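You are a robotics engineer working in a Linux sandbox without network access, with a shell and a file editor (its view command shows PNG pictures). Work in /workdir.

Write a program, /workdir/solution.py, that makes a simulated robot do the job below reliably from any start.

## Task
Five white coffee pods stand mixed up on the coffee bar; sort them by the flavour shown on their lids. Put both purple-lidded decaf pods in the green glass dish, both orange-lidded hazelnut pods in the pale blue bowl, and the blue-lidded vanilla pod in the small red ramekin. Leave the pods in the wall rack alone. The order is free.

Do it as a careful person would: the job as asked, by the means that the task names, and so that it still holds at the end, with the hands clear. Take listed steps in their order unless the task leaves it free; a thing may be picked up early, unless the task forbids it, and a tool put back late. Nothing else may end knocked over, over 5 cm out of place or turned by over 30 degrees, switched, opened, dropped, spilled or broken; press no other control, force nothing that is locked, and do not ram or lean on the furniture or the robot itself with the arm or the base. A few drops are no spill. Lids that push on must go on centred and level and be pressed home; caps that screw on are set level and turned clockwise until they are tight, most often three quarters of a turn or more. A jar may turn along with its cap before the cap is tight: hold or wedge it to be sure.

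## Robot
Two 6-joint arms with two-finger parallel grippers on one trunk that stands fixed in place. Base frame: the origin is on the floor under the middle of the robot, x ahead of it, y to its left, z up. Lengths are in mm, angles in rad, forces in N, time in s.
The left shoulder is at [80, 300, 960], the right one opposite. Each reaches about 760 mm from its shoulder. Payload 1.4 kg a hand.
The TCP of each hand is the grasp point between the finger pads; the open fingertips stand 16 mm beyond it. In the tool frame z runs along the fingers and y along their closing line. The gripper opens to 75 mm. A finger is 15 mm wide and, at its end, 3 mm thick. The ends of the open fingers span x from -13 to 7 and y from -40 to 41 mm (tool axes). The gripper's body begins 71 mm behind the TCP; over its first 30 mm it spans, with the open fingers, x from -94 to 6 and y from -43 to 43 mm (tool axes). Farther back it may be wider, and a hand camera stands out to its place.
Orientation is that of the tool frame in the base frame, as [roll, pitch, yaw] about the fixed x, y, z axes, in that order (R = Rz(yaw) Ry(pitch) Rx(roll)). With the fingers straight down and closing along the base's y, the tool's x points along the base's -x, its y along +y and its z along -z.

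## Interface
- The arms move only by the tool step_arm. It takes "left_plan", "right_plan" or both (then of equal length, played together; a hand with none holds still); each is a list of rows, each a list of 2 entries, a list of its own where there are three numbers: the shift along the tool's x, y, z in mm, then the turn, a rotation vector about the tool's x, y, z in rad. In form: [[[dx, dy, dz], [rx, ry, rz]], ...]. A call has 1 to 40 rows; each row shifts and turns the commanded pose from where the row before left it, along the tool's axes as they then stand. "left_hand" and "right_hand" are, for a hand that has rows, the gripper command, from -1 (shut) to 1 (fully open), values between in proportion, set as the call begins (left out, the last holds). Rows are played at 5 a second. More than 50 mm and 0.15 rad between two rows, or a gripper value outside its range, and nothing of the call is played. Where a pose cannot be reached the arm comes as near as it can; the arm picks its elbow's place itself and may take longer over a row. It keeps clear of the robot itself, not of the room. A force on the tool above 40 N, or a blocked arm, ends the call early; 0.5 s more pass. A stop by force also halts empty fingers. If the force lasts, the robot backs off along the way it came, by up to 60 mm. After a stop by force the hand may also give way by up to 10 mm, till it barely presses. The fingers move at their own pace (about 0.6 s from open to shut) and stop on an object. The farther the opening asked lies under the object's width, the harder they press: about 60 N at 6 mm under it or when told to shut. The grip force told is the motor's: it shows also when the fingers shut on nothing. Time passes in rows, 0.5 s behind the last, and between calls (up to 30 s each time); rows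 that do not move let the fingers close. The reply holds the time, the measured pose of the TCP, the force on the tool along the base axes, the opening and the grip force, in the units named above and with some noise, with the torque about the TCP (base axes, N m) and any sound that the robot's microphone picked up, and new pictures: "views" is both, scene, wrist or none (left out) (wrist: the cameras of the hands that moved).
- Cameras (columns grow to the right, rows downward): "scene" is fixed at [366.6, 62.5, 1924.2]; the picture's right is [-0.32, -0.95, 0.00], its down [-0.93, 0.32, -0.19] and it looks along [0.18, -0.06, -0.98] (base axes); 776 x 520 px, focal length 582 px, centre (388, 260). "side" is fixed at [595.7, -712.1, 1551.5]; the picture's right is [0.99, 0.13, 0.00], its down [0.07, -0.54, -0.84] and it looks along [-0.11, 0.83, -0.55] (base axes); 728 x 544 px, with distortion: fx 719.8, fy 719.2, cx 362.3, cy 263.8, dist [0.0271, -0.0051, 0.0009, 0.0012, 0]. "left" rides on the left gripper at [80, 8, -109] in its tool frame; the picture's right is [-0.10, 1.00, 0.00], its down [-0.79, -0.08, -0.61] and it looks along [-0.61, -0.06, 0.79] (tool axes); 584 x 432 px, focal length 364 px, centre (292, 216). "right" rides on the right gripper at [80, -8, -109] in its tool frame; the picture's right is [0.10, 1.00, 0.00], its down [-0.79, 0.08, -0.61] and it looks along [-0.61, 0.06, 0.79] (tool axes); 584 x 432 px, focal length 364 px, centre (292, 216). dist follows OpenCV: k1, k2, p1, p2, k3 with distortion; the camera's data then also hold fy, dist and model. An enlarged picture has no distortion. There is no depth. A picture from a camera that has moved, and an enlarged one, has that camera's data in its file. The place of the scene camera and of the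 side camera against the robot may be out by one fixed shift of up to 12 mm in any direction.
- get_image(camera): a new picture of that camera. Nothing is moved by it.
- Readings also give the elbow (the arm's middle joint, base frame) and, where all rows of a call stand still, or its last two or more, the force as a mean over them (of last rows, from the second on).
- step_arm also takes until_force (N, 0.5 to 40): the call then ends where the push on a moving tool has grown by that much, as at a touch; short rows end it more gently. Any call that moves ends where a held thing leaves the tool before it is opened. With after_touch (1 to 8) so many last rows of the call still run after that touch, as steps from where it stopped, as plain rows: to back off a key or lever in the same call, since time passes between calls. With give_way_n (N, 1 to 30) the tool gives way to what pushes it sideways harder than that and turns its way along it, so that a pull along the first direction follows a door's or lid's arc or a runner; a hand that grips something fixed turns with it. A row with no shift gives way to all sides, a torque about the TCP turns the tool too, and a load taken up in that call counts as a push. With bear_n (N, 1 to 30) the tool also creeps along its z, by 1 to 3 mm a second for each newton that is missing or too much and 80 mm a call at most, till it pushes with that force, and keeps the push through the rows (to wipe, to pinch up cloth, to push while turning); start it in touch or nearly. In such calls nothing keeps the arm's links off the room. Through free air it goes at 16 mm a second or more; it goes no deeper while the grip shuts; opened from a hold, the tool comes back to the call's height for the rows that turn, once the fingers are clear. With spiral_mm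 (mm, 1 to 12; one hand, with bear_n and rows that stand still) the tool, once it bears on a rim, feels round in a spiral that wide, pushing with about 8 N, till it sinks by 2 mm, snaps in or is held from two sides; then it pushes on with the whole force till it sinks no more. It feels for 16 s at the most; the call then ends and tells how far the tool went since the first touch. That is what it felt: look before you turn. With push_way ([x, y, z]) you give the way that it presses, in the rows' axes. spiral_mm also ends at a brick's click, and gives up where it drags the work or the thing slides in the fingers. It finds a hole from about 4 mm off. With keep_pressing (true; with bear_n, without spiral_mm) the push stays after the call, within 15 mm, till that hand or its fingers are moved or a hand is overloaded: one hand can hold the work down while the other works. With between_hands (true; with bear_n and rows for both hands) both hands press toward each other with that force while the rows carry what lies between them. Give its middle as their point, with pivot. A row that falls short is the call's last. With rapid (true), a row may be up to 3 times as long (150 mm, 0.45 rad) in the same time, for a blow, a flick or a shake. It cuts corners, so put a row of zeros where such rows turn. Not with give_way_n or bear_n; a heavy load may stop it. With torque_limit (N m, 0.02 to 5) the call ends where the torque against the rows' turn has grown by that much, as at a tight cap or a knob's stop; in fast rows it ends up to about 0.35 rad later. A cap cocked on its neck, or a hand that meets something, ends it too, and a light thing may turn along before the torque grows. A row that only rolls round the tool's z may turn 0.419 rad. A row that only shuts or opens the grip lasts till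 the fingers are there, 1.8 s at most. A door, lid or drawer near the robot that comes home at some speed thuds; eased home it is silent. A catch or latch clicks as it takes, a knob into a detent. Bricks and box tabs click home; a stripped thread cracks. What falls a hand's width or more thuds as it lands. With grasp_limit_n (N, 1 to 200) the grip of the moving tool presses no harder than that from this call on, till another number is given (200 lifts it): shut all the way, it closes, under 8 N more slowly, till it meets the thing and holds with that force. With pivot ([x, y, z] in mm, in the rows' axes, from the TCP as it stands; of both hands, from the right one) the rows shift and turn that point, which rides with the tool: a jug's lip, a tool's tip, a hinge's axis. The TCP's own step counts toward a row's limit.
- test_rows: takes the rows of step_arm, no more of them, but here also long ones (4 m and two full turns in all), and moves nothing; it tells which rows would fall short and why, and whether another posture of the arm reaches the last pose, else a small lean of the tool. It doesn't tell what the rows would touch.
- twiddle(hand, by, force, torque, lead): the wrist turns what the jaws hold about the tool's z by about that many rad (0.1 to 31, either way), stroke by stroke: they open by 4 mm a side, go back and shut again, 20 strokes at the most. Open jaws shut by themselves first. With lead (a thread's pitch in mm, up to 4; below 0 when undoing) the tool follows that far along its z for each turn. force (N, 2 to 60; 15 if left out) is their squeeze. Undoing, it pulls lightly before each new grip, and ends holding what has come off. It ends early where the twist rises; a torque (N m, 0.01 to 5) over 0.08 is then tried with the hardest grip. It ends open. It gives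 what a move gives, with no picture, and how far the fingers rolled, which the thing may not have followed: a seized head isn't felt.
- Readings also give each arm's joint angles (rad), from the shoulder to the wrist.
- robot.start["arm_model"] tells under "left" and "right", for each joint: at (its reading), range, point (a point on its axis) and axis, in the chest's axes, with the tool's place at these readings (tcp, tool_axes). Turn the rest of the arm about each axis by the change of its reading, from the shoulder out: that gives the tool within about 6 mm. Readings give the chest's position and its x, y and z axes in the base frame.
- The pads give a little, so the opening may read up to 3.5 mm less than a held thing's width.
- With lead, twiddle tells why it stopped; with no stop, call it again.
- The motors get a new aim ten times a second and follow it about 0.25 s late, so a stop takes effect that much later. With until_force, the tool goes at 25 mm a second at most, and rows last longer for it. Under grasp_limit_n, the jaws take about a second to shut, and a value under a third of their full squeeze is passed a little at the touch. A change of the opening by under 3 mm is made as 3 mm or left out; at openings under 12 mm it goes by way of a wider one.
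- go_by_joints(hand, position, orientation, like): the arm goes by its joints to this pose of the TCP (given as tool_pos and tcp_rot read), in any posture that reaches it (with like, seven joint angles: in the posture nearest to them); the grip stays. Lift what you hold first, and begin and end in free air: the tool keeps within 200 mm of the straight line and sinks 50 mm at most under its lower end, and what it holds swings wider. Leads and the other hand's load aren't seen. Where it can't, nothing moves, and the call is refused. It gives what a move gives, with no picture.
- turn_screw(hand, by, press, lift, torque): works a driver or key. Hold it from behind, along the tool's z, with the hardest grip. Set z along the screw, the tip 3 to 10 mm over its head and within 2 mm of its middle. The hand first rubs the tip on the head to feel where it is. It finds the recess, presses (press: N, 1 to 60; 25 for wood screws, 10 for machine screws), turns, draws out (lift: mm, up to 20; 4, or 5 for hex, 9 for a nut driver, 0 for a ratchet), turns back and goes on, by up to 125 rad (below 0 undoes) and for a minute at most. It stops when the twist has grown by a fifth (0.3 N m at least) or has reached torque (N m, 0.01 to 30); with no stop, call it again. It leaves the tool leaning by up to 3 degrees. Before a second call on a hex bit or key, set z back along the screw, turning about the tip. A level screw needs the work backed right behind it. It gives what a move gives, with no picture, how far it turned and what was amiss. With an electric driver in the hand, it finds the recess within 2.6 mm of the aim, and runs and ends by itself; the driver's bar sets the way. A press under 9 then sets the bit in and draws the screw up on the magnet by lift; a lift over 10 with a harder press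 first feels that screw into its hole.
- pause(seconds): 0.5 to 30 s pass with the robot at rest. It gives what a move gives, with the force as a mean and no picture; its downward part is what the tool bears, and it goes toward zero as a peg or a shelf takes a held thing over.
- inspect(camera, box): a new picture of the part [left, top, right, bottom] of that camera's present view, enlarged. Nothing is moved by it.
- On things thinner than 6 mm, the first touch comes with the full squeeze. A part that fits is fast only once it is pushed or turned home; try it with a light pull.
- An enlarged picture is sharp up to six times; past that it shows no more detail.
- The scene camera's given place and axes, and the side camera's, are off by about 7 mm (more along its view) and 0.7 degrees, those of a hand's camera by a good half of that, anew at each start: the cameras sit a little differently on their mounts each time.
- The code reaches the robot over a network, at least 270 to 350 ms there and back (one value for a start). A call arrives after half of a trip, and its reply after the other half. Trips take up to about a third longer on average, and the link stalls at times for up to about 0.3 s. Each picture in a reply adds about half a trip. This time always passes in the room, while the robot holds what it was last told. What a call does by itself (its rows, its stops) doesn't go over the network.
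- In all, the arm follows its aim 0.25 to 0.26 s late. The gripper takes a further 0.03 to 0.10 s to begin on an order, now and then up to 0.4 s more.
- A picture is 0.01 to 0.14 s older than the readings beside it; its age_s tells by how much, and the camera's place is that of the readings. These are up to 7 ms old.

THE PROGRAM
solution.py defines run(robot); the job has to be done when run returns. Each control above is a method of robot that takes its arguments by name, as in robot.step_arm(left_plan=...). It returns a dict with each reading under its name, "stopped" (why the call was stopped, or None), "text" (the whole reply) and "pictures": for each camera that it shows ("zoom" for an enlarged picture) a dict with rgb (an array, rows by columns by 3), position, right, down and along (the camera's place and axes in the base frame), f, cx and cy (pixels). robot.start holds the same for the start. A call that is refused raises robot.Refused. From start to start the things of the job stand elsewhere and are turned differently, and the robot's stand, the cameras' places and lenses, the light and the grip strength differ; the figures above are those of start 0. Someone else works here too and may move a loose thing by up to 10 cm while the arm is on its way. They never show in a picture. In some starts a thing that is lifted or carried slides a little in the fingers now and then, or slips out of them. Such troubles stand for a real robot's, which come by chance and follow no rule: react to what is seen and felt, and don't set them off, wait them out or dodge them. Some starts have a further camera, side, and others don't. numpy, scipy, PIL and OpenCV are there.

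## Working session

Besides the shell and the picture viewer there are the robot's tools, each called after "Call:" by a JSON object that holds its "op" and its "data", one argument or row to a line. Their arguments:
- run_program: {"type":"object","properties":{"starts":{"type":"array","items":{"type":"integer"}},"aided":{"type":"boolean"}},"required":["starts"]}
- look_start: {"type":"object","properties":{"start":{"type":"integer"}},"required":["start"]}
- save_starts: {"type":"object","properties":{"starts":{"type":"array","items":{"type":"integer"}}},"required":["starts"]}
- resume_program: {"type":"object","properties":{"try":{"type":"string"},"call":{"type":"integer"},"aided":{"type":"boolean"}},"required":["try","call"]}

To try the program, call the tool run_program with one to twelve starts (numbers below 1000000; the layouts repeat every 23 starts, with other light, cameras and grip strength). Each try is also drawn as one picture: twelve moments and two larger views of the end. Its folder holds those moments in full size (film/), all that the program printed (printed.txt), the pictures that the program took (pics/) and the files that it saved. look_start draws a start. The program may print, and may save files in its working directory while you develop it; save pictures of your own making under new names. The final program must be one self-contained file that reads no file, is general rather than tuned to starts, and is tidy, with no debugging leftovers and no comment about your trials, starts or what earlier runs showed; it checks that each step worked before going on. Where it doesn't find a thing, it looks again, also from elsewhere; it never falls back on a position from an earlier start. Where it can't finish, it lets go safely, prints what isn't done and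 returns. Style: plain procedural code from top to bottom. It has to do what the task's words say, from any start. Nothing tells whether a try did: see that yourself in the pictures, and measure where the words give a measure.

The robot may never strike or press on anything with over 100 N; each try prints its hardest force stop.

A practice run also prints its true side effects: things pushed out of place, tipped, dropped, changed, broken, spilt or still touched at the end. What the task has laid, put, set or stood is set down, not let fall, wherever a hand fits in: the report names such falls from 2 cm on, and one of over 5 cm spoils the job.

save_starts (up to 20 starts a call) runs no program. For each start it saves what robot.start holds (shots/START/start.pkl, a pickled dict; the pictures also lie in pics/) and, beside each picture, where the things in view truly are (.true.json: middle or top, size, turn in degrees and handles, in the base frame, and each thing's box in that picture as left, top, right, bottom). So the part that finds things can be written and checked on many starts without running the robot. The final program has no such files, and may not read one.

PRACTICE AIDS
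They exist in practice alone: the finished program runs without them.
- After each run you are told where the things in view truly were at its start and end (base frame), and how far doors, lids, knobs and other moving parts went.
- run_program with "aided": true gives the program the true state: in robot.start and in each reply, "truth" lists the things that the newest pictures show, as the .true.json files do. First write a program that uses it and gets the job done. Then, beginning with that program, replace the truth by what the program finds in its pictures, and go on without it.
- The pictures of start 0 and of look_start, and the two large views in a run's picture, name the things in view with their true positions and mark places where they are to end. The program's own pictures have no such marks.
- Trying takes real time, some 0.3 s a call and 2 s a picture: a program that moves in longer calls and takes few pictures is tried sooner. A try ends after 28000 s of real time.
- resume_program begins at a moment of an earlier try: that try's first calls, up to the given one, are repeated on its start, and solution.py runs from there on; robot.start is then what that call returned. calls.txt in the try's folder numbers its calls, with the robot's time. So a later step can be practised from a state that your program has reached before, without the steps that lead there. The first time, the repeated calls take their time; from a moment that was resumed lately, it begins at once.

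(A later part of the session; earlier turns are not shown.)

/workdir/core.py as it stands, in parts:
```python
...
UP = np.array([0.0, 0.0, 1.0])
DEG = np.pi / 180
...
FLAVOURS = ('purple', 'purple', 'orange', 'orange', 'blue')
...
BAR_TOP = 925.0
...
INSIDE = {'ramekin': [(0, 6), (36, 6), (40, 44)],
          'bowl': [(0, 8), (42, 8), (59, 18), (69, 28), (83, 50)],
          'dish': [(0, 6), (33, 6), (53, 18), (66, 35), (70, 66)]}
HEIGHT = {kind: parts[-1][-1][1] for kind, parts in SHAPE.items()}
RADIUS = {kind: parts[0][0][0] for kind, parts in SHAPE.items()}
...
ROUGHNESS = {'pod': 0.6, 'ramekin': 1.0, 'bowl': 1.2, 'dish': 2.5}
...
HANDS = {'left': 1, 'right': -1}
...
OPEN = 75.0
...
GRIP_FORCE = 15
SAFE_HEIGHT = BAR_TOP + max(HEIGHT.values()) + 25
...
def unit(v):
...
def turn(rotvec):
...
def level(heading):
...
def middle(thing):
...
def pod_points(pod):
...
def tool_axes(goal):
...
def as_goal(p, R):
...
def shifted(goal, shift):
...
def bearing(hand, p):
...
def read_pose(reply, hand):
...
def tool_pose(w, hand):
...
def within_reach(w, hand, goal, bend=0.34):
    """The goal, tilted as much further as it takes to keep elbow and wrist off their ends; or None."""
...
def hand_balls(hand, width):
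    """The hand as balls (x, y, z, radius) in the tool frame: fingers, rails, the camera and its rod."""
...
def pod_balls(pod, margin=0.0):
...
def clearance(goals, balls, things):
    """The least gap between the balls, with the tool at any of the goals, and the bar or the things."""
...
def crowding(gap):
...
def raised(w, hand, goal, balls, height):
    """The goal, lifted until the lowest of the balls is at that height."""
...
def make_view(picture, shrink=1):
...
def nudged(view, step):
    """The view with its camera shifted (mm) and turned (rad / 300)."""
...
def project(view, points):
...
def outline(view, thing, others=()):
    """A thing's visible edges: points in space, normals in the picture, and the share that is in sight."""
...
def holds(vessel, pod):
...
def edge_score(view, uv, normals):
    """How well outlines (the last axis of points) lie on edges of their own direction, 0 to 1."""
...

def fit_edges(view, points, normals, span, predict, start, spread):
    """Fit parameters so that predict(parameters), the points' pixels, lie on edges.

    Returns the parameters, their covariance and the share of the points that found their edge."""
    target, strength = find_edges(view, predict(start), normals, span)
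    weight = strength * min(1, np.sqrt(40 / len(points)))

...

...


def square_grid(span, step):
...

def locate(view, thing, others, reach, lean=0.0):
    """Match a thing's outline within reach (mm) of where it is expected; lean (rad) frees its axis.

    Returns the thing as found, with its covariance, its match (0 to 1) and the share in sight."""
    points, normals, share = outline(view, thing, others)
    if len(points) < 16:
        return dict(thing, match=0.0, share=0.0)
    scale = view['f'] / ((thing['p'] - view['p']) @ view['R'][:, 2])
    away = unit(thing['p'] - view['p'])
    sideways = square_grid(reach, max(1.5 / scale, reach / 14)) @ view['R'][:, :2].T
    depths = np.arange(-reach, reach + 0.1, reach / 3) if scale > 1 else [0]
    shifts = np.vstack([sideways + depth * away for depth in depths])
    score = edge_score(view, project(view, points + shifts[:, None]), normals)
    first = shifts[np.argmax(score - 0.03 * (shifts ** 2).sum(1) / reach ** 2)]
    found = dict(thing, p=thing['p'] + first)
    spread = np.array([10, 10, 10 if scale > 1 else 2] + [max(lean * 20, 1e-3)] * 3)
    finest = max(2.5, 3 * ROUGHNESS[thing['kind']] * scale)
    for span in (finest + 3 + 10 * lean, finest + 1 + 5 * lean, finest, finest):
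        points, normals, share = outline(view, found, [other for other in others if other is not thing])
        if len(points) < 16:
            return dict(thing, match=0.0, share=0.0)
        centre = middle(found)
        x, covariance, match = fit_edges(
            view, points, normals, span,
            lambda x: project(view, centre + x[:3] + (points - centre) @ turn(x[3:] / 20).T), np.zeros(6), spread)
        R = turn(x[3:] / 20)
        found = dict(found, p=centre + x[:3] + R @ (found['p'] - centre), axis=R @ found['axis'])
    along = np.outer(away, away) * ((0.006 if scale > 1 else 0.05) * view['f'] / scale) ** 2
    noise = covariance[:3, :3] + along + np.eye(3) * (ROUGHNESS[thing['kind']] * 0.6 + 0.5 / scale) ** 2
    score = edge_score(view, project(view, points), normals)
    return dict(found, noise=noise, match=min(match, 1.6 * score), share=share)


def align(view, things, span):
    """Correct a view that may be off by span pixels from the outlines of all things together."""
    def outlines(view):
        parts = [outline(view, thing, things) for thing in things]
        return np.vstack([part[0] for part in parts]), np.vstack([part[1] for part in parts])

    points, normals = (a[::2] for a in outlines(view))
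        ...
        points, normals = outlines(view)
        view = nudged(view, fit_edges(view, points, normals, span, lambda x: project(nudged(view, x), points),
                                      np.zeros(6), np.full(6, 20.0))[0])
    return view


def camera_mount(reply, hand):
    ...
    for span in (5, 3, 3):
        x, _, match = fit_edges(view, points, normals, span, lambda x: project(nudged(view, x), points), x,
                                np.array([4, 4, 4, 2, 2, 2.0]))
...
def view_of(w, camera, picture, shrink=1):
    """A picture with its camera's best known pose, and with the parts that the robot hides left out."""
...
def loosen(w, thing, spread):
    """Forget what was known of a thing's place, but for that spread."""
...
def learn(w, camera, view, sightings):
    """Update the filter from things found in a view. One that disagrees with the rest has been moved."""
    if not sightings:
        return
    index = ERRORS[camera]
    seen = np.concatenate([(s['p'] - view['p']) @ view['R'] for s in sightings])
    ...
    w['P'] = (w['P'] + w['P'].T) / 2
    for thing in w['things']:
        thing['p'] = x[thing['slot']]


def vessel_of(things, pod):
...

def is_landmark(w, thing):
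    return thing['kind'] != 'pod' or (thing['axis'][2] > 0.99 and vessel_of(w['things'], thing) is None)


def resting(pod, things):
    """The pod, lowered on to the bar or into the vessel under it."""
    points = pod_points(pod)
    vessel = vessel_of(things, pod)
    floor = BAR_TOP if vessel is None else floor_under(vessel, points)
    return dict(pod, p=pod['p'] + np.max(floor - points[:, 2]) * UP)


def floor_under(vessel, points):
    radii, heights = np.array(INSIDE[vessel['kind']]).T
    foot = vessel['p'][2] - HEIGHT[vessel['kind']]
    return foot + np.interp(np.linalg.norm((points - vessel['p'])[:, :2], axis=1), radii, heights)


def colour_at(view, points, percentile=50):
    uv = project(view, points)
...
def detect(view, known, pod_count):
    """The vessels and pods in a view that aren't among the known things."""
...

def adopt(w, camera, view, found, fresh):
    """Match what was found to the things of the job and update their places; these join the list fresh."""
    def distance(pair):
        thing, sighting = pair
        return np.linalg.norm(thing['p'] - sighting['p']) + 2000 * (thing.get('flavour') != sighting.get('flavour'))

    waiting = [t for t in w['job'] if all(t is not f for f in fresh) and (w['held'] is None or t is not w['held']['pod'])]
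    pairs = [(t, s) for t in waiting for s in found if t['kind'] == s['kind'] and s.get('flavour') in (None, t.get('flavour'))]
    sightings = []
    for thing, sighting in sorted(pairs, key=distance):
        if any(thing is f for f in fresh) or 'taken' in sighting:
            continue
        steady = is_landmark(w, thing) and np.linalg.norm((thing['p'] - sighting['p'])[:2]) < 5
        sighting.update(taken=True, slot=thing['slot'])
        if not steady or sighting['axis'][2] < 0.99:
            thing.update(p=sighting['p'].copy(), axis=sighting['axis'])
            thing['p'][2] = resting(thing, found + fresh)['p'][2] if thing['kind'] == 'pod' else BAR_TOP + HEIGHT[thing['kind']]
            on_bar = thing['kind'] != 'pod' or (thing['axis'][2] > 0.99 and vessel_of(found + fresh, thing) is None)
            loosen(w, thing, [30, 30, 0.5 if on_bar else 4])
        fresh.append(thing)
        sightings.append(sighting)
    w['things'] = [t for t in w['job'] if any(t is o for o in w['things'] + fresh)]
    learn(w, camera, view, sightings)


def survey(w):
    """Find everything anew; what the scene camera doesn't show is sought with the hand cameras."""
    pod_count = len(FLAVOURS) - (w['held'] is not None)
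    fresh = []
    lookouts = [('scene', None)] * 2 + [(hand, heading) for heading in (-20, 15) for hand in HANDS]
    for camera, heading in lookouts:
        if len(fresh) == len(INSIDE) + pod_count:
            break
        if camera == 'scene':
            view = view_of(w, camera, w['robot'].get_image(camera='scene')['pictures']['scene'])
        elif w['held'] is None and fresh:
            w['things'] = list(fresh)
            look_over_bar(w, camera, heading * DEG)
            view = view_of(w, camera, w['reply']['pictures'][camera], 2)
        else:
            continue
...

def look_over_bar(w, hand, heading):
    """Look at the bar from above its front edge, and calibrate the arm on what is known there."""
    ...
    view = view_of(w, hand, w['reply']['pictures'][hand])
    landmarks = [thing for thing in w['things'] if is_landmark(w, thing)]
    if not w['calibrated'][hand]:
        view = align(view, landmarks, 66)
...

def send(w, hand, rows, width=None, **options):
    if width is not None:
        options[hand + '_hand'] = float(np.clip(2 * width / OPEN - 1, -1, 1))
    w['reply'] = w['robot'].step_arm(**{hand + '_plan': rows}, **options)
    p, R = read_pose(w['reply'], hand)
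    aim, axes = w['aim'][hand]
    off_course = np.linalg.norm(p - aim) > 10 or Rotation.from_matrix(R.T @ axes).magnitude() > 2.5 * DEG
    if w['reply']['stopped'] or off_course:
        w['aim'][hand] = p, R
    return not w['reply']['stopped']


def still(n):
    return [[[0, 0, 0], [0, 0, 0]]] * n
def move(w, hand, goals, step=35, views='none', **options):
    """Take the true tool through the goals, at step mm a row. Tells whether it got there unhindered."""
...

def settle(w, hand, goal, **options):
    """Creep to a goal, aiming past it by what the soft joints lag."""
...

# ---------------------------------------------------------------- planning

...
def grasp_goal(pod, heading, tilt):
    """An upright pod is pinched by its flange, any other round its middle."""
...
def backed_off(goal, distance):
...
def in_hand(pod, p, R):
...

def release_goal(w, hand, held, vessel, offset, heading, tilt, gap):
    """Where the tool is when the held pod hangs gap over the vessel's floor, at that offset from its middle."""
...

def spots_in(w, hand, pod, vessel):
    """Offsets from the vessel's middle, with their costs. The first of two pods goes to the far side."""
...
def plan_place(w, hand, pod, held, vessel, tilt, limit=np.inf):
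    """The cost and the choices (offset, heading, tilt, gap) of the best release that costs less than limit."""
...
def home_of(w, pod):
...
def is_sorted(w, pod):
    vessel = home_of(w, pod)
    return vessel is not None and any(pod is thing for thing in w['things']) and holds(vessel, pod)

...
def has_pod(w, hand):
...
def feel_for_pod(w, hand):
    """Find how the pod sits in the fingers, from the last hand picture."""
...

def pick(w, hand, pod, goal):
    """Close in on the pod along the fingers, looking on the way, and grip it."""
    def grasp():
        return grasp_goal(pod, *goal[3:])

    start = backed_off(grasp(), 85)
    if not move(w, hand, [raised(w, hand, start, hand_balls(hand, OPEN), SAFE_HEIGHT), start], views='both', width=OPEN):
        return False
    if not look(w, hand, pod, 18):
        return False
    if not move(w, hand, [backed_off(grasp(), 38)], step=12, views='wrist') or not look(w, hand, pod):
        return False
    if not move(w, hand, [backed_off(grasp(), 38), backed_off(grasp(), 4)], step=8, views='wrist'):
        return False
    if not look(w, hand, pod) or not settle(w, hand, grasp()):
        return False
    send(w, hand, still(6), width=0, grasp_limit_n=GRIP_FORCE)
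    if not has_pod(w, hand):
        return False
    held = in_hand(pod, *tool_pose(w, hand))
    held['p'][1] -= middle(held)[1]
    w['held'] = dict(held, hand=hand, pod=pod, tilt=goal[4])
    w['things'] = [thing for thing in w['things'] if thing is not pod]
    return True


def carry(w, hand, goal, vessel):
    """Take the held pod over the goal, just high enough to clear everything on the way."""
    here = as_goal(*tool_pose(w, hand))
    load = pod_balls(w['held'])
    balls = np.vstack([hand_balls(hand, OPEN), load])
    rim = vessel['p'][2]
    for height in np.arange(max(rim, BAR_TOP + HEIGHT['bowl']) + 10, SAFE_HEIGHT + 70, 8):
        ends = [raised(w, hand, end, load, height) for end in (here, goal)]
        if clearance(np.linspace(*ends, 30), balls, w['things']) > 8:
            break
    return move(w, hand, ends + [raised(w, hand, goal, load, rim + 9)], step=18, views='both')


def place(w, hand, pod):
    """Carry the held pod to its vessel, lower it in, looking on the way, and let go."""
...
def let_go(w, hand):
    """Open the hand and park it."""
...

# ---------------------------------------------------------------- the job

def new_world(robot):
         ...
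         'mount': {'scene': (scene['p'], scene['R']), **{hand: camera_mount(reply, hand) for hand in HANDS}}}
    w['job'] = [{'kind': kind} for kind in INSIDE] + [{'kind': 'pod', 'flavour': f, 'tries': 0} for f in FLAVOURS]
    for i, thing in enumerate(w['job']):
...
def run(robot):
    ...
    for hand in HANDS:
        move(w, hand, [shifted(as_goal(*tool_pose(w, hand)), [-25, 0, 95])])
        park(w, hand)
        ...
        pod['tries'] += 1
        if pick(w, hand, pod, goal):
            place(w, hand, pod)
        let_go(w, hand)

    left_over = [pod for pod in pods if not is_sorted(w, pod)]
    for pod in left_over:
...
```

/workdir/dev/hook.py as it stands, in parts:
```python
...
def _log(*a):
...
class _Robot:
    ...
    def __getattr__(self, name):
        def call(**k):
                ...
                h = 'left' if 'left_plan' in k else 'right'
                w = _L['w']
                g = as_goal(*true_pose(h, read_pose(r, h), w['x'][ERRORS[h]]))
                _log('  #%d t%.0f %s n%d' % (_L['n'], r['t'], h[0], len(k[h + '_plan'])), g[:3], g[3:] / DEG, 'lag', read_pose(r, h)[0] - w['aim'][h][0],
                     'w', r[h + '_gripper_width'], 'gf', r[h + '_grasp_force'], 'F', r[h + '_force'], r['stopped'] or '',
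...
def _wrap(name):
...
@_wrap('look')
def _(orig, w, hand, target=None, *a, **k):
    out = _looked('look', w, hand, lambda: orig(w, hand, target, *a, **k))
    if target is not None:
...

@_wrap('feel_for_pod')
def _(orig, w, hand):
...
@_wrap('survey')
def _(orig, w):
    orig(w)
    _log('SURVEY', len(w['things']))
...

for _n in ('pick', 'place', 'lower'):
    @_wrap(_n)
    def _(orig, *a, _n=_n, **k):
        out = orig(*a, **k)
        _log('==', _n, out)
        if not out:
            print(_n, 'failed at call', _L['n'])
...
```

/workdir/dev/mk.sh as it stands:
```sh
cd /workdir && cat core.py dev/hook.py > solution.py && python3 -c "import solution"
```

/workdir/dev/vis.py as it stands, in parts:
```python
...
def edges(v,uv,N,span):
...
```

```bash
cd /workdir
python3 - <<'EOF'
s=open('core.py').read()
def rep(old,new):
    global s
    assert s.count(old)==1,(s.count(old),old); s=s.replace(old,new)
def between(a,b,new):
    global s
    i=s.index(a); j=s.index(b,i); s=s[:i]+new+s[j:]

rep('''def fit_edges(view, points, normals, span, predict, start, spread):
    """Fit parameters so that predict(parameters), the points' pixels, lie on edges.
''','''def fit_edges(view, normals, span, predict, start, spread, noise=1.0):
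    """Fit parameters so that predict(parameters), an outline's pixels, lie on edges.
''')
rep("weight = strength * min(1, np.sqrt(40 / len(points)))","weight = strength * min(1, np.sqrt(40 / len(normals))) / noise")
between("def locate(","def align(",'''def locate(view, thing, others, reach, lean=0.0):
    """Match a thing's outline within reach (mm) of where it is expected; lean (rad) frees its axis.

    Returns the thing as found, with its covariance (noise), its match (0 to 1) and the share in sight."""
    others = [other for other in others if other is not thing]
    points, normals, share = outline(view, thing, others)
    if len(points) < 16:
        return dict(thing, match=0.0, share=0.0)
    scale = view['f'] / ((thing['p'] - view['p']) @ view['R'][:, 2])
    away = unit(thing['p'] - view['p'])
    sideways = square_grid(reach, max(1.5 / scale, reach / 14)) @ view['R'][:, :2].T
    depths = np.arange(-reach, reach + 0.1, reach / 3) if scale > 1 else [0]
    shifts = np.vstack([sideways + depth * away for depth in depths])
    score = edge_score(view, project(view, points + shifts[:, None]), normals)
    x = np.r_[shifts[np.argmax(score - 0.05 * (shifts ** 2).sum(1) / reach ** 2)], 0, 0, 0]

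    def posed(x):
        axis = turn(x[3:] / 20) @ thing['axis']
        return dict(thing, p=middle(thing) + x[:3] + axis * HEIGHT[thing['kind']] / 2, axis=axis)

    spread = np.array([8, 8, 8 if scale > 1 else 2] + [max(lean * 20, 1e-3)] * 3)
    rough = ROUGHNESS[thing['kind']] * scale
    finest = max(2.5, 3 * rough)
    for span in (finest + 3 + 10 * lean, finest + 1 + 5 * lean, finest, finest):
        points, normals, share = outline(view, posed(x), others)
        if len(points) < 16:
            return dict(thing, match=0.0, share=0.0)
        body = (points - middle(posed(x))) @ turn(x[3:] / 20)
        x, covariance, match = fit_edges(
            view, normals, span, lambda x: project(view, middle(thing) + x[:3] + body @ turn(x[3:] / 20).T),
            x, spread, 1.4 * np.hypot(0.5, rough) / np.sqrt(share))
    evidence = np.linalg.inv(covariance[:3, :3]) - np.diag(0.999 / spread[:3] ** 2)
    noise = np.linalg.inv(evidence) + np.eye(3) * (ROUGHNESS[thing['kind']] * 0.6 + 0.5 / scale) ** 2
    noise += np.outer(away, away) * ((0.006 if scale > 1 else 0.05) * view['f'] / scale) ** 2
    score = edge_score(view, project(view, points), normals)
    return dict(posed(x), noise=noise, match=min(match, 1.6 * score), share=share)


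''')
rep('''fit_edges(view, points, normals, span, lambda x: project(nudged(view, x), points),
                                      np.zeros(6)''','''fit_edges(view, normals, span, lambda x: project(nudged(view, x), points),
                                      np.zeros(6)''')
rep("x, _, match = fit_edges(view, points, normals, span,","x, _, match = fit_edges(view, normals, span,")

# learn tells whether something has been moved
rep('''    """Update the filter from things found in a view. One that disagrees with the rest has been moved."""
    if not sightings:
        return
''','''    """Update the filter from things found in a view. Tells whether all agreed; one that doesn't was moved."""
    if not sightings:
        return True
''')
rep('''    for thing in w['things']:
        thing['p'] = x[thing['slot']]
''','''    for thing in w['things']:
        thing['p'] = x[thing['slot']]
    return step == 2
''')

between("def adopt(","def look_over_bar(",'''def adopt(w, camera, view, found, fresh):
    """Match what was found to the things of the job and update their places; these join the list fresh."""
    def unlikeliness(pair):
        thing, sighting = pair
        distance = np.linalg.norm(thing['p'] - sighting['p'])
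        if thing['kind'] != 'pod':
            return distance
        strayed = thing['put'] and vessel_of(found + fresh, sighting) is None
        return distance + 1000 * strayed + 2000 * (sighting['flavour'] is None)

    pairs = [(thing, sighting) for thing in w['job'] for sighting in found if not is_held(w, thing)
             and thing['kind'] == sighting['kind'] and sighting.get('flavour') in (None, thing.get('flavour'))]
    sightings = []
    for thing, sighting in sorted(pairs, key=unlikeliness):
        if among(thing, fresh) or among(sighting, sightings):
            continue
        steady = is_landmark(w['things'], thing) and np.linalg.norm((thing['p'] - sighting['p'])[:2]) < 5
        on_bar = is_landmark(found + fresh, sighting)
        if not (steady and on_bar):
            thing.update(p=sighting['p'].copy(), axis=sighting['axis'])
            thing['p'][2] = BAR_TOP + HEIGHT[thing['kind']] if on_bar else resting(thing, found + fresh)['p'][2]
            loosen(w, thing, [30, 30, 0.5 if on_bar else 4])
        sighting['slot'] = thing['slot']
        fresh.append(thing)
        sightings.append(sighting)
    w['things'] = [thing for thing in w['job'] if among(thing, w['things'] + fresh)]
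    learn(w, camera, view, sightings)


def survey(w, thorough=False):
    """Find everything anew; what the scene camera doesn't show is sought with the hand cameras.

    A pod that was put home may lie there unseen: only a thorough survey goes looking for it."""
    known, fresh = w['things'], []
    pod_count = len(FLAVOURS) - (w['held'] is not None)

    def missing():
        return [thing for thing in w['job'] if not among(thing, fresh) and not is_held(w, thing)]

    for _ in range(2):
        if missing():
            scene = view_of(w, 'scene', w['robot'].get_image(camera='scene')['pictures']['scene'])
            adopt(w, 'scene', scene, detect(scene, fresh, pod_count), fresh)
    for heading, hand in itertools.product((-20, 15), HANDS):
        if w['held'] is None and fresh and any(thorough or not thing.get('put') for thing in missing()):
            w['things'] = list(fresh)
            look_over_bar(w, hand, heading * DEG)
            view = view_of(w, hand, w['reply']['pictures'][hand], 2)
            adopt(w, hand, view, detect(view, fresh, pod_count), fresh)
            park(w, hand)
    hidden = [thing for thing in missing() if among(thing, known) and not thorough
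              and (thing.get('put') or outline(scene, thing)[2] < 0.5)]
    w['things'] = fresh + hidden


def look(w, target):
    """Refine the estimate from the last pictures. Tells whether everything in sight is still in its place."""
    in_place = True
    for camera, picture in w['reply']['pictures'].items():
        view = view_of(w, camera, picture)
        sightings = []
        for thing in w['things']:
            landmark = is_landmark(w['things'], thing)
            if landmark or (thing is target and camera != 'scene'):
                s = locate(view, thing, w['things'], 12 if thing is target else 8, 0 if landmark else 0.1)
                if s['match'] > 0.55 and s['share'] > 0.25:
                    sightings.append(s)
                elif s['match'] < 0.45 and s['share'] > 0.25 if thing is target else s['match'] < 0.3 and s['share'] > 0.85:
                    in_place = False
        in_place &= learn(w, camera, view, sightings)
    return in_place


''')
rep('''def is_landmark(w, thing):
    return thing['kind'] != 'pod' or (thing['axis'][2] > 0.99 and vessel_of(w['things'], thing) is None)
''','''def among(thing, things):
    return any(thing is other for other in things)


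def is_held(w, thing):
    return w['held'] is not None and w['held']['pod'] is thing


def is_landmark(things, thing):
    """Whether it stands upright on the bar, so that its height and axis are known."""
    return thing['kind'] != 'pod' or (thing['axis'][2] > 0.99 and vessel_of(things, thing) is None)
''')
rep("if is_landmark(w, thing)]\n    if not w['calibrated']","if is_landmark(w['things'], thing)]\n    if not w['calibrated']")
between("def resting(","def colour_at(",'''def resting(pod, things):
    """The pod, lowered on to the bar or into the vessel under it."""
    points = pod_points(pod)
    return dict(pod, p=pod['p'] + np.max(floor_under(vessel_of(things, pod), points) - points[:, 2]) * UP)


def floor_under(vessel, points):
    if vessel is None:
        return BAR_TOP
    radii, heights = np.array(INSIDE[vessel['kind']]).T
    foot = vessel['p'][2] - HEIGHT[vessel['kind']]
    return foot + np.interp(np.linalg.norm((points - vessel['p'])[:, :2], axis=1), radii, heights)


''')
between("def send(","def still(",'''def send(w, hand, rows, width=None, **options):
    """Play rows. The robot counts them from its last aim, or from where the tool is after a hindrance."""
    if width is not None:
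        options[hand + '_hand'] = float(np.clip(2 * width / OPEN - 1, -1, 1))
    w['reply'] = w['robot'].step_arm(**{hand + '_plan': rows}, **options)
    hindered = w['reply']['stopped'] or 'out of reach' in w['reply']['text']
    if hindered:
        w['aim'][hand] = read_pose(w['reply'], hand)
    return not hindered


''')
between("def settle(","# ---------------------------------------------------------------- planning",'''def settle(w, hand, goal, tolerance):
    """Creep to a goal, aiming past it by what the soft joints lag. Returns by how much it is missed."""
    trim = np.zeros(3)
    for _ in range(5):
        if not move(w, hand, [shifted(goal, trim)], step=6):
            break
        miss = goal[:3] - tool_pose(w, hand)[0]
        wanted = np.clip(trim + 0.8 * miss, -10, 10)
        if np.linalg.norm(miss) < tolerance or np.linalg.norm(wanted - trim) < 1:
            break
        trim = wanted
    return np.linalg.norm(goal[:3] - tool_pose(w, hand)[0])


def here(w, hand):
    return as_goal(*tool_pose(w, hand))


def park(w, hand):
    """Rise clear of everything, then draw back out of the scene camera's sight."""
    goal = np.r_[250, HANDS[hand] * 420, 1085, HANDS[hand] * 30 * DEG, 35 * DEG]
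    for attempt in range(3):
        if move(w, hand, [raised(w, hand, here(w, hand), hand_balls(hand, OPEN), SAFE_HEIGHT + 20 * attempt), goal]):
            break
    if np.linalg.norm(read_pose(w['reply'], hand)[0] - w['aim'][hand][0]) > 14:
        w['aim'][hand] = read_pose(w['reply'], hand)


''')
between("def release_goal(","def spots_in(",'''def release_goal(w, hand, held, vessel, spot, heading, tilt, gap):
    """Where the tool is when the held pod hangs gap over a spot in the vessel or, without one, on the bar."""
    goal = np.r_[0, 0, 0, heading, tilt]
    for _ in range(3):
        R = tool_axes(goal)
        goal[:3] = (spot + (0 if vessel is None else vessel['p']) - R @ middle(held)) * [1, 1, 0]
        points = goal[:3] + pod_points(held) @ R.T
        goal[2] = np.max(floor_under(vessel, points) - points[:, 2]) + gap
        reachable = within_reach(w, hand, goal)
        if reachable is None or reachable[4] == goal[4]:
            break
        goal = reachable
    return reachable


''')
rep("return vessel is not None and any(pod is thing for thing in w['things']) and holds(vessel, pod)","return vessel is not None and among(pod, w['things']) and holds(vessel, pod)")
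between("def pick(","# ---------------------------------------------------------------- the job",'''def pick(w, hand, pod, goal):
    """Close in on the pod along the fingers, looking on the way, and grip it."""
    def before(distance):
        return backed_off(grasp_goal(pod, *goal[3:]), distance)

    above = raised(w, hand, before(85), hand_balls(hand, OPEN), SAFE_HEIGHT)
    if not move(w, hand, [above, before(85)], views='both', width=OPEN) or not look(w, pod):
        return False
    if not move(w, hand, [before(38)], step=12, views='wrist') or not look(w, pod):
        return False
    if not move(w, hand, [before(38), before(4)], step=8, views='wrist') or not look(w, pod):
        return False
    if settle(w, hand, before(0), 2) > 6:
        return False
    send(w, hand, still(6), width=0, grasp_limit_n=GRIP_FORCE)
    if not has_pod(w, hand):
        return False
    held = in_hand(pod, *tool_pose(w, hand))
    held['p'][1] -= middle(held)[1]
    w['held'] = dict(held, hand=hand, pod=pod, tilt=goal[4])
    w['things'] = [thing for thing in w['things'] if thing is not pod]
    pod['put'] = False
    return True


def carry(w, hand, goal, least, views='none'):
    """Take the held pod over the goal, with its foot at least that high and clear of everything on the way."""
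    load = pod_balls(w['held'])
    balls = np.vstack([hand_balls(hand, 2 * RADIUS['pod']), load])
    for height in np.arange(least, max(least, SAFE_HEIGHT) + 60, 6):
        ends = [raised(w, hand, end, load, height) for end in (here(w, hand), goal)]
        if clearance(np.linspace(*ends, 30), balls, w['things']) > 14:
            break
    return move(w, hand, ends, step=18, views=views) and has_pod(w, hand)


def place(w, hand, pod):
    """Put the held pod in its vessel. If things have been moved, find them anew, keeping it over the bar."""
    held, origin = w['held'], here(w, hand)
    lifted = raised(w, hand, origin, pod_balls(held), pod['p'][2] + 14)
    move(w, hand, [lifted], step=10, views='wrist')
    if not has_pod(w, hand):
        return False
    feel_for_pod(w, hand)
    for aside in (0, 130, 0, 130):
        vessel = home_of(w, pod)
        choice = vessel and plan_place(w, hand, pod, held, vessel, held['tilt'])[1]
        if choice and lower(w, hand, vessel, choice):
            return True
        if not has_pod(w, hand) or not carry(w, hand, shifted(origin, [0, aside, 0]), SAFE_HEIGHT):
            return False
        survey(w)
    return False


def lower(w, hand, vessel, choice):
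    """Come at the vessel from in front, lower the pod into it, looking on the way, and let go."""
    held, (_, heading, tilt, _) = w['held'], choice

    def release(rise=0):
        goal = release_goal(w, hand, held, vessel, *choice)
        return shifted(here(w, hand) if goal is None else goal, rise * UP)

    over_rim = vessel['p'][2] + 14
    in_front_of = np.r_[release()[:3] - (RADIUS[vessel['kind']] + 20) * level(heading), heading, tilt]
    if not carry(w, hand, in_front_of, over_rim, 'both') or not look(w, vessel):
        return False
    feel_for_pod(w, hand)
    if not carry(w, hand, release(), over_rim, 'both') or not look(w, vessel):
        return False
    feel_for_pod(w, hand)
    if not move(w, hand, [raised(w, hand, release(), pod_balls(held), over_rim - 4), release(12)], step=8):
        return False
    if not has_pod(w, hand) or settle(w, hand, release(), 3) > 12 or not has_pod(w, hand):
        return False
    pod = held['pod']
    open_hand(w, hand)
    pod['put'] = holds(vessel, pod)
    return True


def open_hand(w, hand):
    """Open just enough to free the pod, and note where it is."""
    held, (p, R) = w['held'], tool_pose(w, hand)
    send(w, hand, still(4), width=w['reply'][hand + '_gripper_width'] + 11)
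    held['pod'].update(p=p + R @ held['p'], axis=R @ held['axis'])
    loosen(w, held['pod'], [10, 10, 10])
    w['things'].append(held['pod'])
    w['held'] = None


def set_down(w, hand):
    """Stand the held pod on the bar, as near as there is room to where it was picked."""
    held = w['held']
    balls = np.vstack([hand_balls(hand, OPEN), pod_balls(held, -8)])
    options = []
    for aside in (0, 40, -40, 80, -80, 120, -120):
        spot = middle(held['pod']) + [0, aside, 0]
        goal = release_goal(w, hand, held, None, spot, bearing(hand, spot), held['tilt'], 1)
        if goal is not None:
            options.append((abs(aside) / 40 + crowding(clearance([goal], balls, w['things'])), goal))
    if options:
        goal = min(options, key=lambda option: option[0])[1]
        if carry(w, hand, goal, SAFE_HEIGHT) and move(w, hand, [shifted(goal, 12 * UP)], step=8):
            settle(w, hand, goal, 3)
    open_hand(w, hand)


''')
rep("{'kind': 'pod', 'flavour': f, 'tries': 0}","{'kind': 'pod', 'flavour': f, 'tries': 0, 'put': False}")
rep("move(w, hand, [shifted(as_goal(*tool_pose(w, hand)), [-25, 0, 95])])","move(w, hand, [shifted(here(w, hand), [-25, 0, 95])])")
rep('''        if pick(w, hand, pod, goal):
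            place(w, hand, pod)
        let_go(w, hand)

''','''        if pick(w, hand, pod, goal) and not place(w, hand, pod) and has_pod(w, hand):
            set_down(w, hand)
        w['held'] = None
        park(w, hand)

''')
open('core.py','w').write(s)

h=open('dev/hook.py').read()
h=h.replace('''def _(orig, w, hand, target=None, *a, **k):
    out = _looked('look', w, hand, lambda: orig(w, hand, target, *a, **k))''','''def _(orig, w, target):
    hand = _L['hand']
    out = _looked('look', w, hand, lambda: orig(w, target))''')
h=h.replace("                w = _L['w']\n","                w = _L['w']\n                _L['hand'] = h\n")
h=h.replace('''def _(orig, w):
    orig(w)''','''def _(orig, w, *a, **k):
    orig(w, *a, **k)''')
h=h.replace("""@_wrap('feel_for_pod')""","""@_wrap('learn')
def _(orig, w, camera, view, sightings):
    out = orig(w, camera, view, sightings)
    if not out:
        _log('   MISFIT', camera)
    return out


@_wrap('feel_for_pod')""")
h=h.replace("""        _log('==', _n, out)
        if not out:""","""        _log('==', _n, out)
        if not out and _n != 'set_down':""").replace("('pick', 'place', 'lower')","('pick', 'place', 'lower', 'set_down')")
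open('dev/hook.py','w').write(h)
EOF
sh dev/mk.sh; python3 dev/t_survey.py 0 6
```

```text
0 8 pur:1.00 dis:0.86 pur:1.00 ora:1.00 bow:0.76 ora:1.00 blu:1.00 ram:0.96 [[2.0, 0.0, -2.0], [-7.0, 5.0, 3.0]] 0.4 0.9
1 8 pur:1.00 dis:0.74 pur:0.97 ora:1.00 bow:1.00 ora:1.00 blu:1.00 ram:1.00 [[1.0, -1.0, -1.0], [3.0, 2.0, -2.0]] 0.2 0.8
2 8 pur:1.00 dis:0.55 pur:1.00 ora:1.00 bow:1.00 ora:0.87 blu:1.00 ram:0.77 [[1.0, -1.0, -4.0], [-5.0, 4.0, 2.0]] 0.2 0.8
3 8 pur:1.00 dis:0.55 pur:1.00 ora:1.00 bow:1.00 ora:1.00 blu:1.00 ram:0.68 [[-3.0, -3.0, 3.0], [3.0, -0.0, 1.0]] 0.2 0.7
4 8 pur:0.95 dis:0.74 pur:1.00 ora:1.00 bow:1.00 ora:1.00 blu:1.00 ram:0.92  0.2 0.7
5 8 pur:0.80 dis:0.72 pur:0.93 ora:1.00 bow:0.53 ora:0.81 blu:1.00 ram:0.88  0.2 0.7
```

Call:
{"op": "run_program", "data": {
  "starts": [0,2],
  "aided": true
}}

```text
start 0: the program ran to its end; ended at 264 s after 107 calls; force stops 0; side effects: none; picture: runs/006_start0/film.png
truly, at the start (base frame, mm): coffee pod middle [554.0, -59.0, 947.0], turned 108.0 degrees; candy dish middle [660.0, -215.0, 958.0], turned -90.0 degrees; coffee pod middle [540.0, -140.0, 947.0], turned -90.0 degrees; coffee pod middle [546.0, 122.0, 947.0], turned -97.0 degrees; cereal bowl middle [729.0, 202.0, 950.0], turned 125.0 degrees; coffee pod middle [564.0, 270.0, 947.0], turned -65.0 degrees; coffee pod middle [537.0, 32.0, 947.0], turned 14.0 degrees; ramekin middle [700.0, 4.0, 948.0], turned -93.0 degrees; creamer cup middle [653.0, -369.0, 945.0], turned -90.0 degrees; creamer cup middle [659.0, -409.0, 945.0], turned -50.0 degrees; creamer cup middle [664.0, -447.0, 945.0], turned -10.0 degrees; sachet basket middle [690.0, -400.0, 1040.0], turned -82.0 degrees; sweetener pack middle [692.0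, -400.0, 998.0], turned -82.0 degrees; sweetener pack middle [709.0, -400.0, 1002.0], turned -82.0 degrees; sweetener pack middle [725.0, -400.0, 1006.0], turned -82.0 degrees; tall mug middle [614.0, -570.0, 1024.0], turned -94.0 degrees
truly, at the end (base frame, mm): coffee pod middle [636.0, -217.0, 954.0], turned 90.0 degrees; candy dish middle [660.0, -215.0, 958.0], turned -90.0 degrees; coffee pod middle [680.0, -212.0, 953.0], turned -83.0 degrees; coffee pod middle [707.0, 203.0, 961.0], turned -83.0 degrees; cereal bowl middle [729.0, 202.0, 950.0], turned 125.0 degrees; coffee pod middle [752.0, 197.0, 960.0], turned -79.0 degrees; coffee pod middle [703.0, 2.0, 952.0], turned 14.0 degrees; ramekin middle [700.0, 4.0, 948.0], turned -93.0 degrees; brew key middle [554.0, -553.0, 1159.0], slid to -0.0 (shut 0.0, open 2.0); tall mug middle [614.0, -570.0, 1024.0], turned -94.0 degrees; cup size dial middle [561.0, -683.0, 955.0], turned to 0.0 degrees (shut 0.0, open 120.0); creamer cup middle [653.0, -369.0, 945.0], turned -90.0 degrees; brewer lid middle [618.0, -590.0, 1228.0], turned to -0.0 degrees (shut 0.0, open 88.0); creamer cup middle [659.0, -409.0, 945.0], turned -50.0 degrees; creamer cup middle [664.0, -447.0, 945.0], turned -10.0 degrees
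truly, parts that move: brew key slides from 0 (shut) to 2 (open) mm: -0 at the start, -0 to -0 on the way, -0 at the end; brewer lid turns from 0 (shut) to 88 (open) degrees: -0 at the start, -0 to -0 on the way, -0 at the end; cup size dial turns from 0 (shut) to 120 (open) degrees: 0 at the start, 0 to 0 on the way, 0 at the end
lower failed at call 95
All five pods are sorted.

start 2: the program ran to its end; ended at 237 s after 91 calls; force stops 0; side effects: none; picture: runs/006_start2/film.png
truly, at the start (base frame, mm): coffee pod middle [460.0, 41.0, 947.0], turned -5.0 degrees; candy dish middle [610.0, -165.0, 958.0], turned -90.0 degrees; coffee pod middle [479.0, -157.0, 947.0], turned -44.0 degrees; coffee pod middle [634.0, 138.0, 947.0], turned -116.0 degrees; cereal bowl middle [638.0, 315.0, 950.0], turned -72.0 degrees; coffee pod middle [479.0, 298.0, 947.0], turned -172.0 degrees; coffee pod middle [524.0, 161.0, 947.0], turned 162.0 degrees; ramekin middle [665.0, -4.0, 948.0], turned 64.0 degrees; creamer cup middle [603.0, -319.0, 945.0], turned -90.0 degrees; creamer cup middle [609.0, -359.0, 945.0], turned -50.0 degrees; creamer cup middle [614.0, -397.0, 945.0], turned -10.0 degrees; sachet basket middle [640.0, -350.0, 1040.0], turned -82.0 degrees; sweetener pack middle [642.0, -350.0, 998.0], turned -82.0 degrees; tall mug middle [564.0, -520.0, 1024.0], turned -94.0 degrees; sweetener pack middle [659.0, -350.0, 1002.0], turned -82.0 degrees; sweetener pack middle [675.0, -350.0, 1006.0], turned -82.0 degrees
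truly, at the end (base frame, mm): coffee pod middle [589.0, -170.0, 955.0], turned -30.0 degrees; candy dish middle [610.0, -165.0, 958.0], turned -90.0 degrees; coffee pod middle [632.0, -157.0, 954.0], turned -42.0 degrees; coffee pod middle [613.0, 312.0, 960.0], turned -103.0 degrees; cereal bowl middle [638.0, 315.0, 950.0], turned -72.0 degrees; coffee pod middle [664.0, 314.0, 960.0], turned -171.0 degrees; coffee pod middle [672.0, -5.0, 952.0], turned 149.0 degrees; ramekin middle [665.0, -4.0, 948.0], turned 64.0 degrees; brew key middle [504.0, -503.0, 1159.0], slid to -0.0 (shut 0.0, open 2.0); tall mug middle [564.0, -520.0, 1024.0], turned -94.0 degrees; cup size dial middle [511.0, -633.0, 955.0], turned to 0.0 degrees (shut 0.0, open 120.0); brewer lid middle [568.0, -540.0, 1228.0], turned to -0.0 degrees (shut 0.0, open 88.0); creamer cup middle [609.0, -359.0, 945.0], turned -50.0 degrees; creamer cup middle [614.0, -397.0, 945.0], turned -10.0 degrees; creamer cup middle [603.0, -319.0, 945.0], turned -90.0 degrees; sweetener pack middle [642.0, -350.0, 998.0], turned -82.0 degrees
truly, parts that move: brew key slides from 0 (shut) to 2 (open) mm: -0 at the start, -0 to -0 on the way, -0 at the end; cup size dial turns from 0 (shut) to 120 (open) degrees: 0 at the start, 0 to 0 on the way, 0 at the end; brewer lid turns from 0 (shut) to 88 (open) degrees: -0 at the start, -0 to -0 on the way, -0 at the end
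All five pods are sorted.
```

```bash
cd /workdir && cat > dev/ends.py <<'EOF'
"""Montage of the last scene picture of each run folder, cropped round the vessels."""
import sys,pickle,cv2,numpy as np; sys.path.insert(0,'/workdir')
import glob,re
import core as C
tiles=[]
for d in sys.argv[1:]:
    fs=sorted(glob.glob(d+'/pics/*scene.png')); 
    import json
    f=fs[-1]; im=cv2.imread(f); j=json.load(open(f[:-4]+'.json')) if glob.glob(f[:-4]+'.json') else json.load(open(fs[0][:-4]+'.json'))
    L=j
    pic=dict(rgb=im,position=L['position'],right=L['right'],down=L['down'],along=L['along'],f=L['f'],cx=L['cx'],cy=L['cy'])
    v=C.make_view(pic)
    Y,X=np.meshgrid(np.arange(470,-350,-1.3),np.arange(830,420,-1.3))
    uv=C.project(v,np.stack([X,Y,np.full_like(X,960)],-1)).astype(np.float32)
    t=cv2.remap(im,uv,None,cv2.INTER_CUBIC); cv2.putText(t,d.split('/')[-1],(4,16),0,.55,(0,255,255),2); tiles.append(t)
while len(tiles)%3: tiles.append(tiles[0]*0)
cv2.imwrite('/workdir/dev/out.png',np.vstack([np.hstack(tiles[i:i+3]) for i in range(0,len(tiles),3)]))
EOF
ls runs/006_start0/pics | head -8; cat runs/006_start0/pics/$(ls runs/006_start0/pics | grep json | head -1) | head -c 600; echo; grep -v "^      " runs/006_start0/log.txt | cut -c1-170 | sed -n '24,50p;128,165p'
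```

```text
000_left.json
000_left.png
000_right.json
000_right.png
000_scene.json
000_scene.png
000_side.json
000_side.png
{"position": [319.1, 309.7, 993.8], "right": [0.0971, 0.9953, 0.0045], "down": [0.7814, -0.0792, 0.619], "along": [0.6165, -0.0566, -0.7854], "f": 364.2, "cx": 292.0, "cy": 216.0, "age_s": 0.042}
  #13 t38 r n8 [ 533.7 -143.5  970.9] [18.  47.2] lag [-4.  -2.7 -0.4] w 75.1 gf 0.0 F [-5.0, -1.3, -0.2]   
look True tool moved [-0.1  0.2 -0. ] | dish2 m0.99 s0.52 d2, blue7 m0.96 s0.48 d1, purp3 m0.97 s1.00 d1, rame0 m0.71 s0.36 d3, purp4 m0.95 s0.67 d1, bowl1 m0.98 s0.52 d3
   target purp3 [ 544.5 -138.5  969. ] err[ 4.5  1.5 -0. ]
  #14 t40 r n2 [ 538.4 -142.   969.2] [18.  47.7] lag [-2.2 -2.1  0.5] w 75.1 gf 0.0 F [-4.0, -0.4, -0.8]   
  #15 t41 r n2 [ 538.8 -140.8  968.4] [18.  47.7] lag [-3.5 -2.7  0.1] w 75.1 gf 0.0 F [-5.6, -1.7, -1.2]   
  #16 t45 r n6 [ 540.3 -140.   969.7] [18.2 47.9] lag [-2.  -1.8  1.3] w 48.1 gf 16.2 F [-3.3, -0.8, 0.6]   
== pick True
  #17 t48 r n7 [ 539.7 -140.4 1017. ] [18.1 46.8] lag [ -0.7  -0.5 -10.4] w 48.1 gf 16.1 F [0.6, 0.2, -2.1]   
feel True tool moved [0. 0. 0.] | pod m0.90 s0.82 d0, pod m0.47 s0.81 d4, pod m0.65 s0.71 d7
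   held [-2.5 -0.   3.8] -> [-2.5  0.2  3.7] lean 0 err[4.8 2.1 0.3]
plan_place cost 0.2 (array([25.7,  3.7,  0. ]), 'head 8 tilt 48 gap 1')
  #18 t51 r n10 [ 590.4 -223.2 1057.1] [ 8. 48.] lag [-2.1  1.   1. ] w 48.1 gf 16.0 F [-3.7, -0.3, -1.9]   
look True tool moved [-1.5  0.7 -0.8] | S:dish2 m0.76 s0.64 d1, S:blue7 m1.00 s1.00 d0, S:oran5 m1.00 s1.00 d0, S:rame0 m0.94 s1.00 d0, S:oran6 m1.00 s1.00 d0, S:purp4 m1
   target dish2 [ 664.8 -214.3  991.1] err[4.8 0.7 0.1]
feel True tool moved [0. 0. 0.] | pod m1.00 s0.82 d0, pod m0.85 s0.86 d0, pod m0.81 s0.76 d1
   held [-2.5  0.2  3.7] -> [-2.4  0.2  3.8] lean 1 err[ 5.7  0.4 -0.5]
  #19 t54 r n9 [ 679.4 -210.5 1053. ] [ 8.2 58.4] lag [-5.   1.1  1.4] w 48.1 gf 16.4 F [-9.0, -1.1, -3.5]   
look True tool moved [-0. -0. -0.] | S:dish2 m0.75 s0.47 d1, S:blue7 m1.00 s1.00 d0, S:oran5 m1.00 s1.00 d0, S:rame0 m0.92 s1.00 d0, S:oran6 m1.00 s1.00 d0, S:purp4 m1.00
   target dish2 [ 664.8 -214.3  991.1] err[4.8 0.7 0.1]
feel True tool moved [0. 0. 0.] | pod m0.96 s0.81 d1, pod m0.97 s0.82 d2, pod m0.71 s0.75 d2
   held [-2.4  0.2  3.8] -> [-2.8  0.2  5.6] lean 12 err[-0.   0.3  3.9]
  #20 t58 r n10 [ 681.6 -211.2  999.3] [ 8.3 51.7] lag [-1.3  0.7  3.9] w 48.1 gf 16.1 F [9.7, 1.7, 2.8]   
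  #21 t60 r n4 [ 681.4 -211.   988.4] [ 8.2 51.4] lag [-1.4  0.9  5. ] w 48.1 gf 16.2 F [-7.2, -1.6, -0.8]   
  #22 t61 r n2 [ 681.7 -211.3  988.2] [ 8.2 51.4] lag [-2.4  1.4  8.9] w 48.1 gf 16.3 F [-1.1, 0.4, 1.7]   
  #23 t62 r n2 [ 682.3 -211.3  987.8] [ 8.1 51.6] lag [-2.7  2.  12.4] w 48.1 gf 16.0 F [2.5, 1.6, 5.8]   
  #24 t63 r n2 [ 682.3 -211.3  987.8] [ 8.1 51.6] lag [-3.2  2.5 14.4] w 48.1 gf 15.7 F [1.4, 0.3, 4.9]   
  #25 t65 r n4 [ 683.  -211.6  984.7] [ 8.1 51.6] lag [-2.5  2.2 11.3] w 59.2 gf 0.0 F [-0.6, 0.5, 2.6]   
feel True tool moved [0. 0. 0.] | pod m0.97 s0.80 d0, pod m0.77 s0.85 d1, pod m0.70 s0.80 d2
   held [-7.7 -0.  -0.9] -> [-7.9 -0.1 -0.7] lean 13 err[ 7.3  3.  -0.5]
  #61 t151 l n9 [692.8 209.4 984.6] [-8.2 50. ] lag [-5.5 -0.2 -1. ] w 48.1 gf 15.5 F [-5.7, 0.2, 0.1]   
  #62 t152 l n3 [697.8 208.2 977.6] [-8.1 51. ] lag [-0.8 -1.3  4.2] w 48.1 gf 15.4 F [2.0, -0.8, 3.4]   
  #63 t154 l n2 [699.  208.6 977. ] [-8.  51.4] lag [-0.1 -2.1  6.5] w 48.1 gf 15.7 F [4.3, -1.2, 4.5]   
  #64 t155 l n2 [700.9 208.7 976.2] [-8.  52.1] lag [ 2.4 -2.8  8.3] w 48.1 gf 14.8 F [6.0, -1.2, 4.7]   
  #65 t156 l n2 [700.5 208.9 975.6] [-8.  52.5] lag [ 4.  -3.3  9.6] w 48.1 gf 15.2 F [6.8, -1.9, 4.5]   
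  #66 t158 l n4 [700.7 208.2 976.9] [-8.  52.8] lag [ 4.2 -4.  10.9] w 59.2 gf 0.1 F [-4.9, 1.3, -1.6]  SHORT 
== lower True
== place True
  #67 t162 l n19 [ 240.   424.9 1059.1] [29.8 35. ] lag [-10.1   5.7 -26. ] w 59.2 gf 0.1 F [0.8, 0.0, 1.2]   
  #68 get_image
SURVEY 8
PLAN 0.2s ('right', 'purp4', array([555.5, -59.5, 969.3]), array([25.9, 42. ]))
  #69 t168 r n16 [ 500.2  -88.1 1033.8] [25.3 41.5] lag [-4.3 -3.8  1.5] w 75.1 gf 0.0 F [-4.5, -2.6, -1.8]   
look True tool moved [ 0.9 -0.6 -0.5] | S:rame0 m0.92 s1.00 d0, S:blue7 m1.00 s1.00 d0, S:dish2 m0.79 s0.91 d0, S:bowl1 m1.00 s1.00 d1, rame0 m0.97 s0.91 d2, blue7 m1.00 
   target purp4 [559.3 -57.7 969.1] err[5.3 1.3 0.1]
  #70 t171 r n5 [528.8 -73.8 998.3] [25.3 41.2] lag [-4.  -3.3  1. ] w 75.1 gf 0.1 F [-4.9, -3.5, -1.5]   
look True tool moved [ 0.6 -0.5 -0.3] | rame0 m0.98 s0.71 d1, blue7 m0.99 s0.95 d1, dish2 m0.96 s0.23 d1, purp4 m1.00 s1.00 d1, bowl1 m1.00 s0.56 d1
   target purp4 [559.4 -57.7 969.1] err[5.4 1.3 0.1]
  #71 t173 r n8 [551.5 -63.1 974.5] [25.3 42. ] lag [-1.7 -2.4  2.2] w 75.1 gf 0.0 F [1.0, 1.4, 1.4]   
look True tool moved [ 0.   0.3 -0.5] | rame0 m0.93 s0.59 d2, blue7 m0.98 s0.92 d1, dish2 m0.89 s0.12 d1, purp4 m1.00 s1.00 d1, bowl1 m0.95 s0.41 d2
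   target purp4 [559.3 -57.6 969. ] err[5.3 1.4 0. ]
  #72 t175 r n2 [552.4 -62.2 971.7] [25.3 41.8] lag [-3.2 -2.8  2.5] w 75.1 gf 0.1 F [-4.7, -2.4, -0.6]   
  #73 t176 r n2 [554.4 -60.7 968.2] [25.4 41.5] lag [-3.7 -3.5  1. ] w 75.1 gf 0.1 F [-5.2, -3.3, -1.4]   
  #74 t178 r n2 [557.1 -59.1 970.2] [25.5 42. ] lag [-1.9 -3.   2. ] w 75.1 gf 0.1 F [-2.5, -1.0, -0.2]   
  #75 t181 r n6 [557.3 -59.  970.1] [25.5 42. ] lag [-1.7 -2.9  1.9] w 49.6 gf 9.8 F [-4.5, -3.0, -0.4]   
== pick True
  #76 t184 r n8 [ 555.4  -60.8 1030.9] [25.3 42.5] lag [-1.9 -1.7  2.7] w 49.6 gf 9.8 F [-6.3, -2.6, -3.0]   
feel True tool moved [0. 0. 0.] | pod m0.99 s0.87 d0, pod m0.54 s0.84 d3, pod m0.53 s0.79 d7
   held [-1.1 -0.   2.4] -> [-0.9  0.1  2.5] lean 1 err[ 2.6 -0.5  1.7]
plan_place cost 3.2 (array([-27.7,  -3.9,   0. ]), 'head 8 tilt 42 gap 1')
  #77 t188 r n14 [ 544.8 -230.4 1043.5] [ 7.9 40.9] lag [ 0.3  0.9 -6.5] w 49.6 gf 9.2 F [1.3, 0.7, -0.3]   
look True tool moved [-0.4  0.6 -0.1] | S:rame0 m0.96 s1.00 d0, S:blue7 m1.00 s1.00 d0, S:dish2 m0.78 s0.73 d1, S:bowl1 m1.00 s1.00 d1, rame0 m0.99 s1.00 d2, dish2 m0.66 
   target dish2 [ 666.1 -214.1  991. ] err[6.1 0.9 0. ]
feel True tool moved [0. 0. 0.] | pod m0.99 s0.87 d0, pod m0.54 s0.83 d4, pod m0.60 s0.74 d7
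   held [-0.9  0.1  2.5] -> [-0.9  0.1  2.5] lean 1 err[ 6.3  0.7 -0.8]
  #78 t191 r n9 [ 633.6 -217.3 1060.4] [ 8.1 49.2] lag [-2.4  1.2  2.5] w 49.6 gf 9.8 F [-8.5, -1.0, -4.4]   
```

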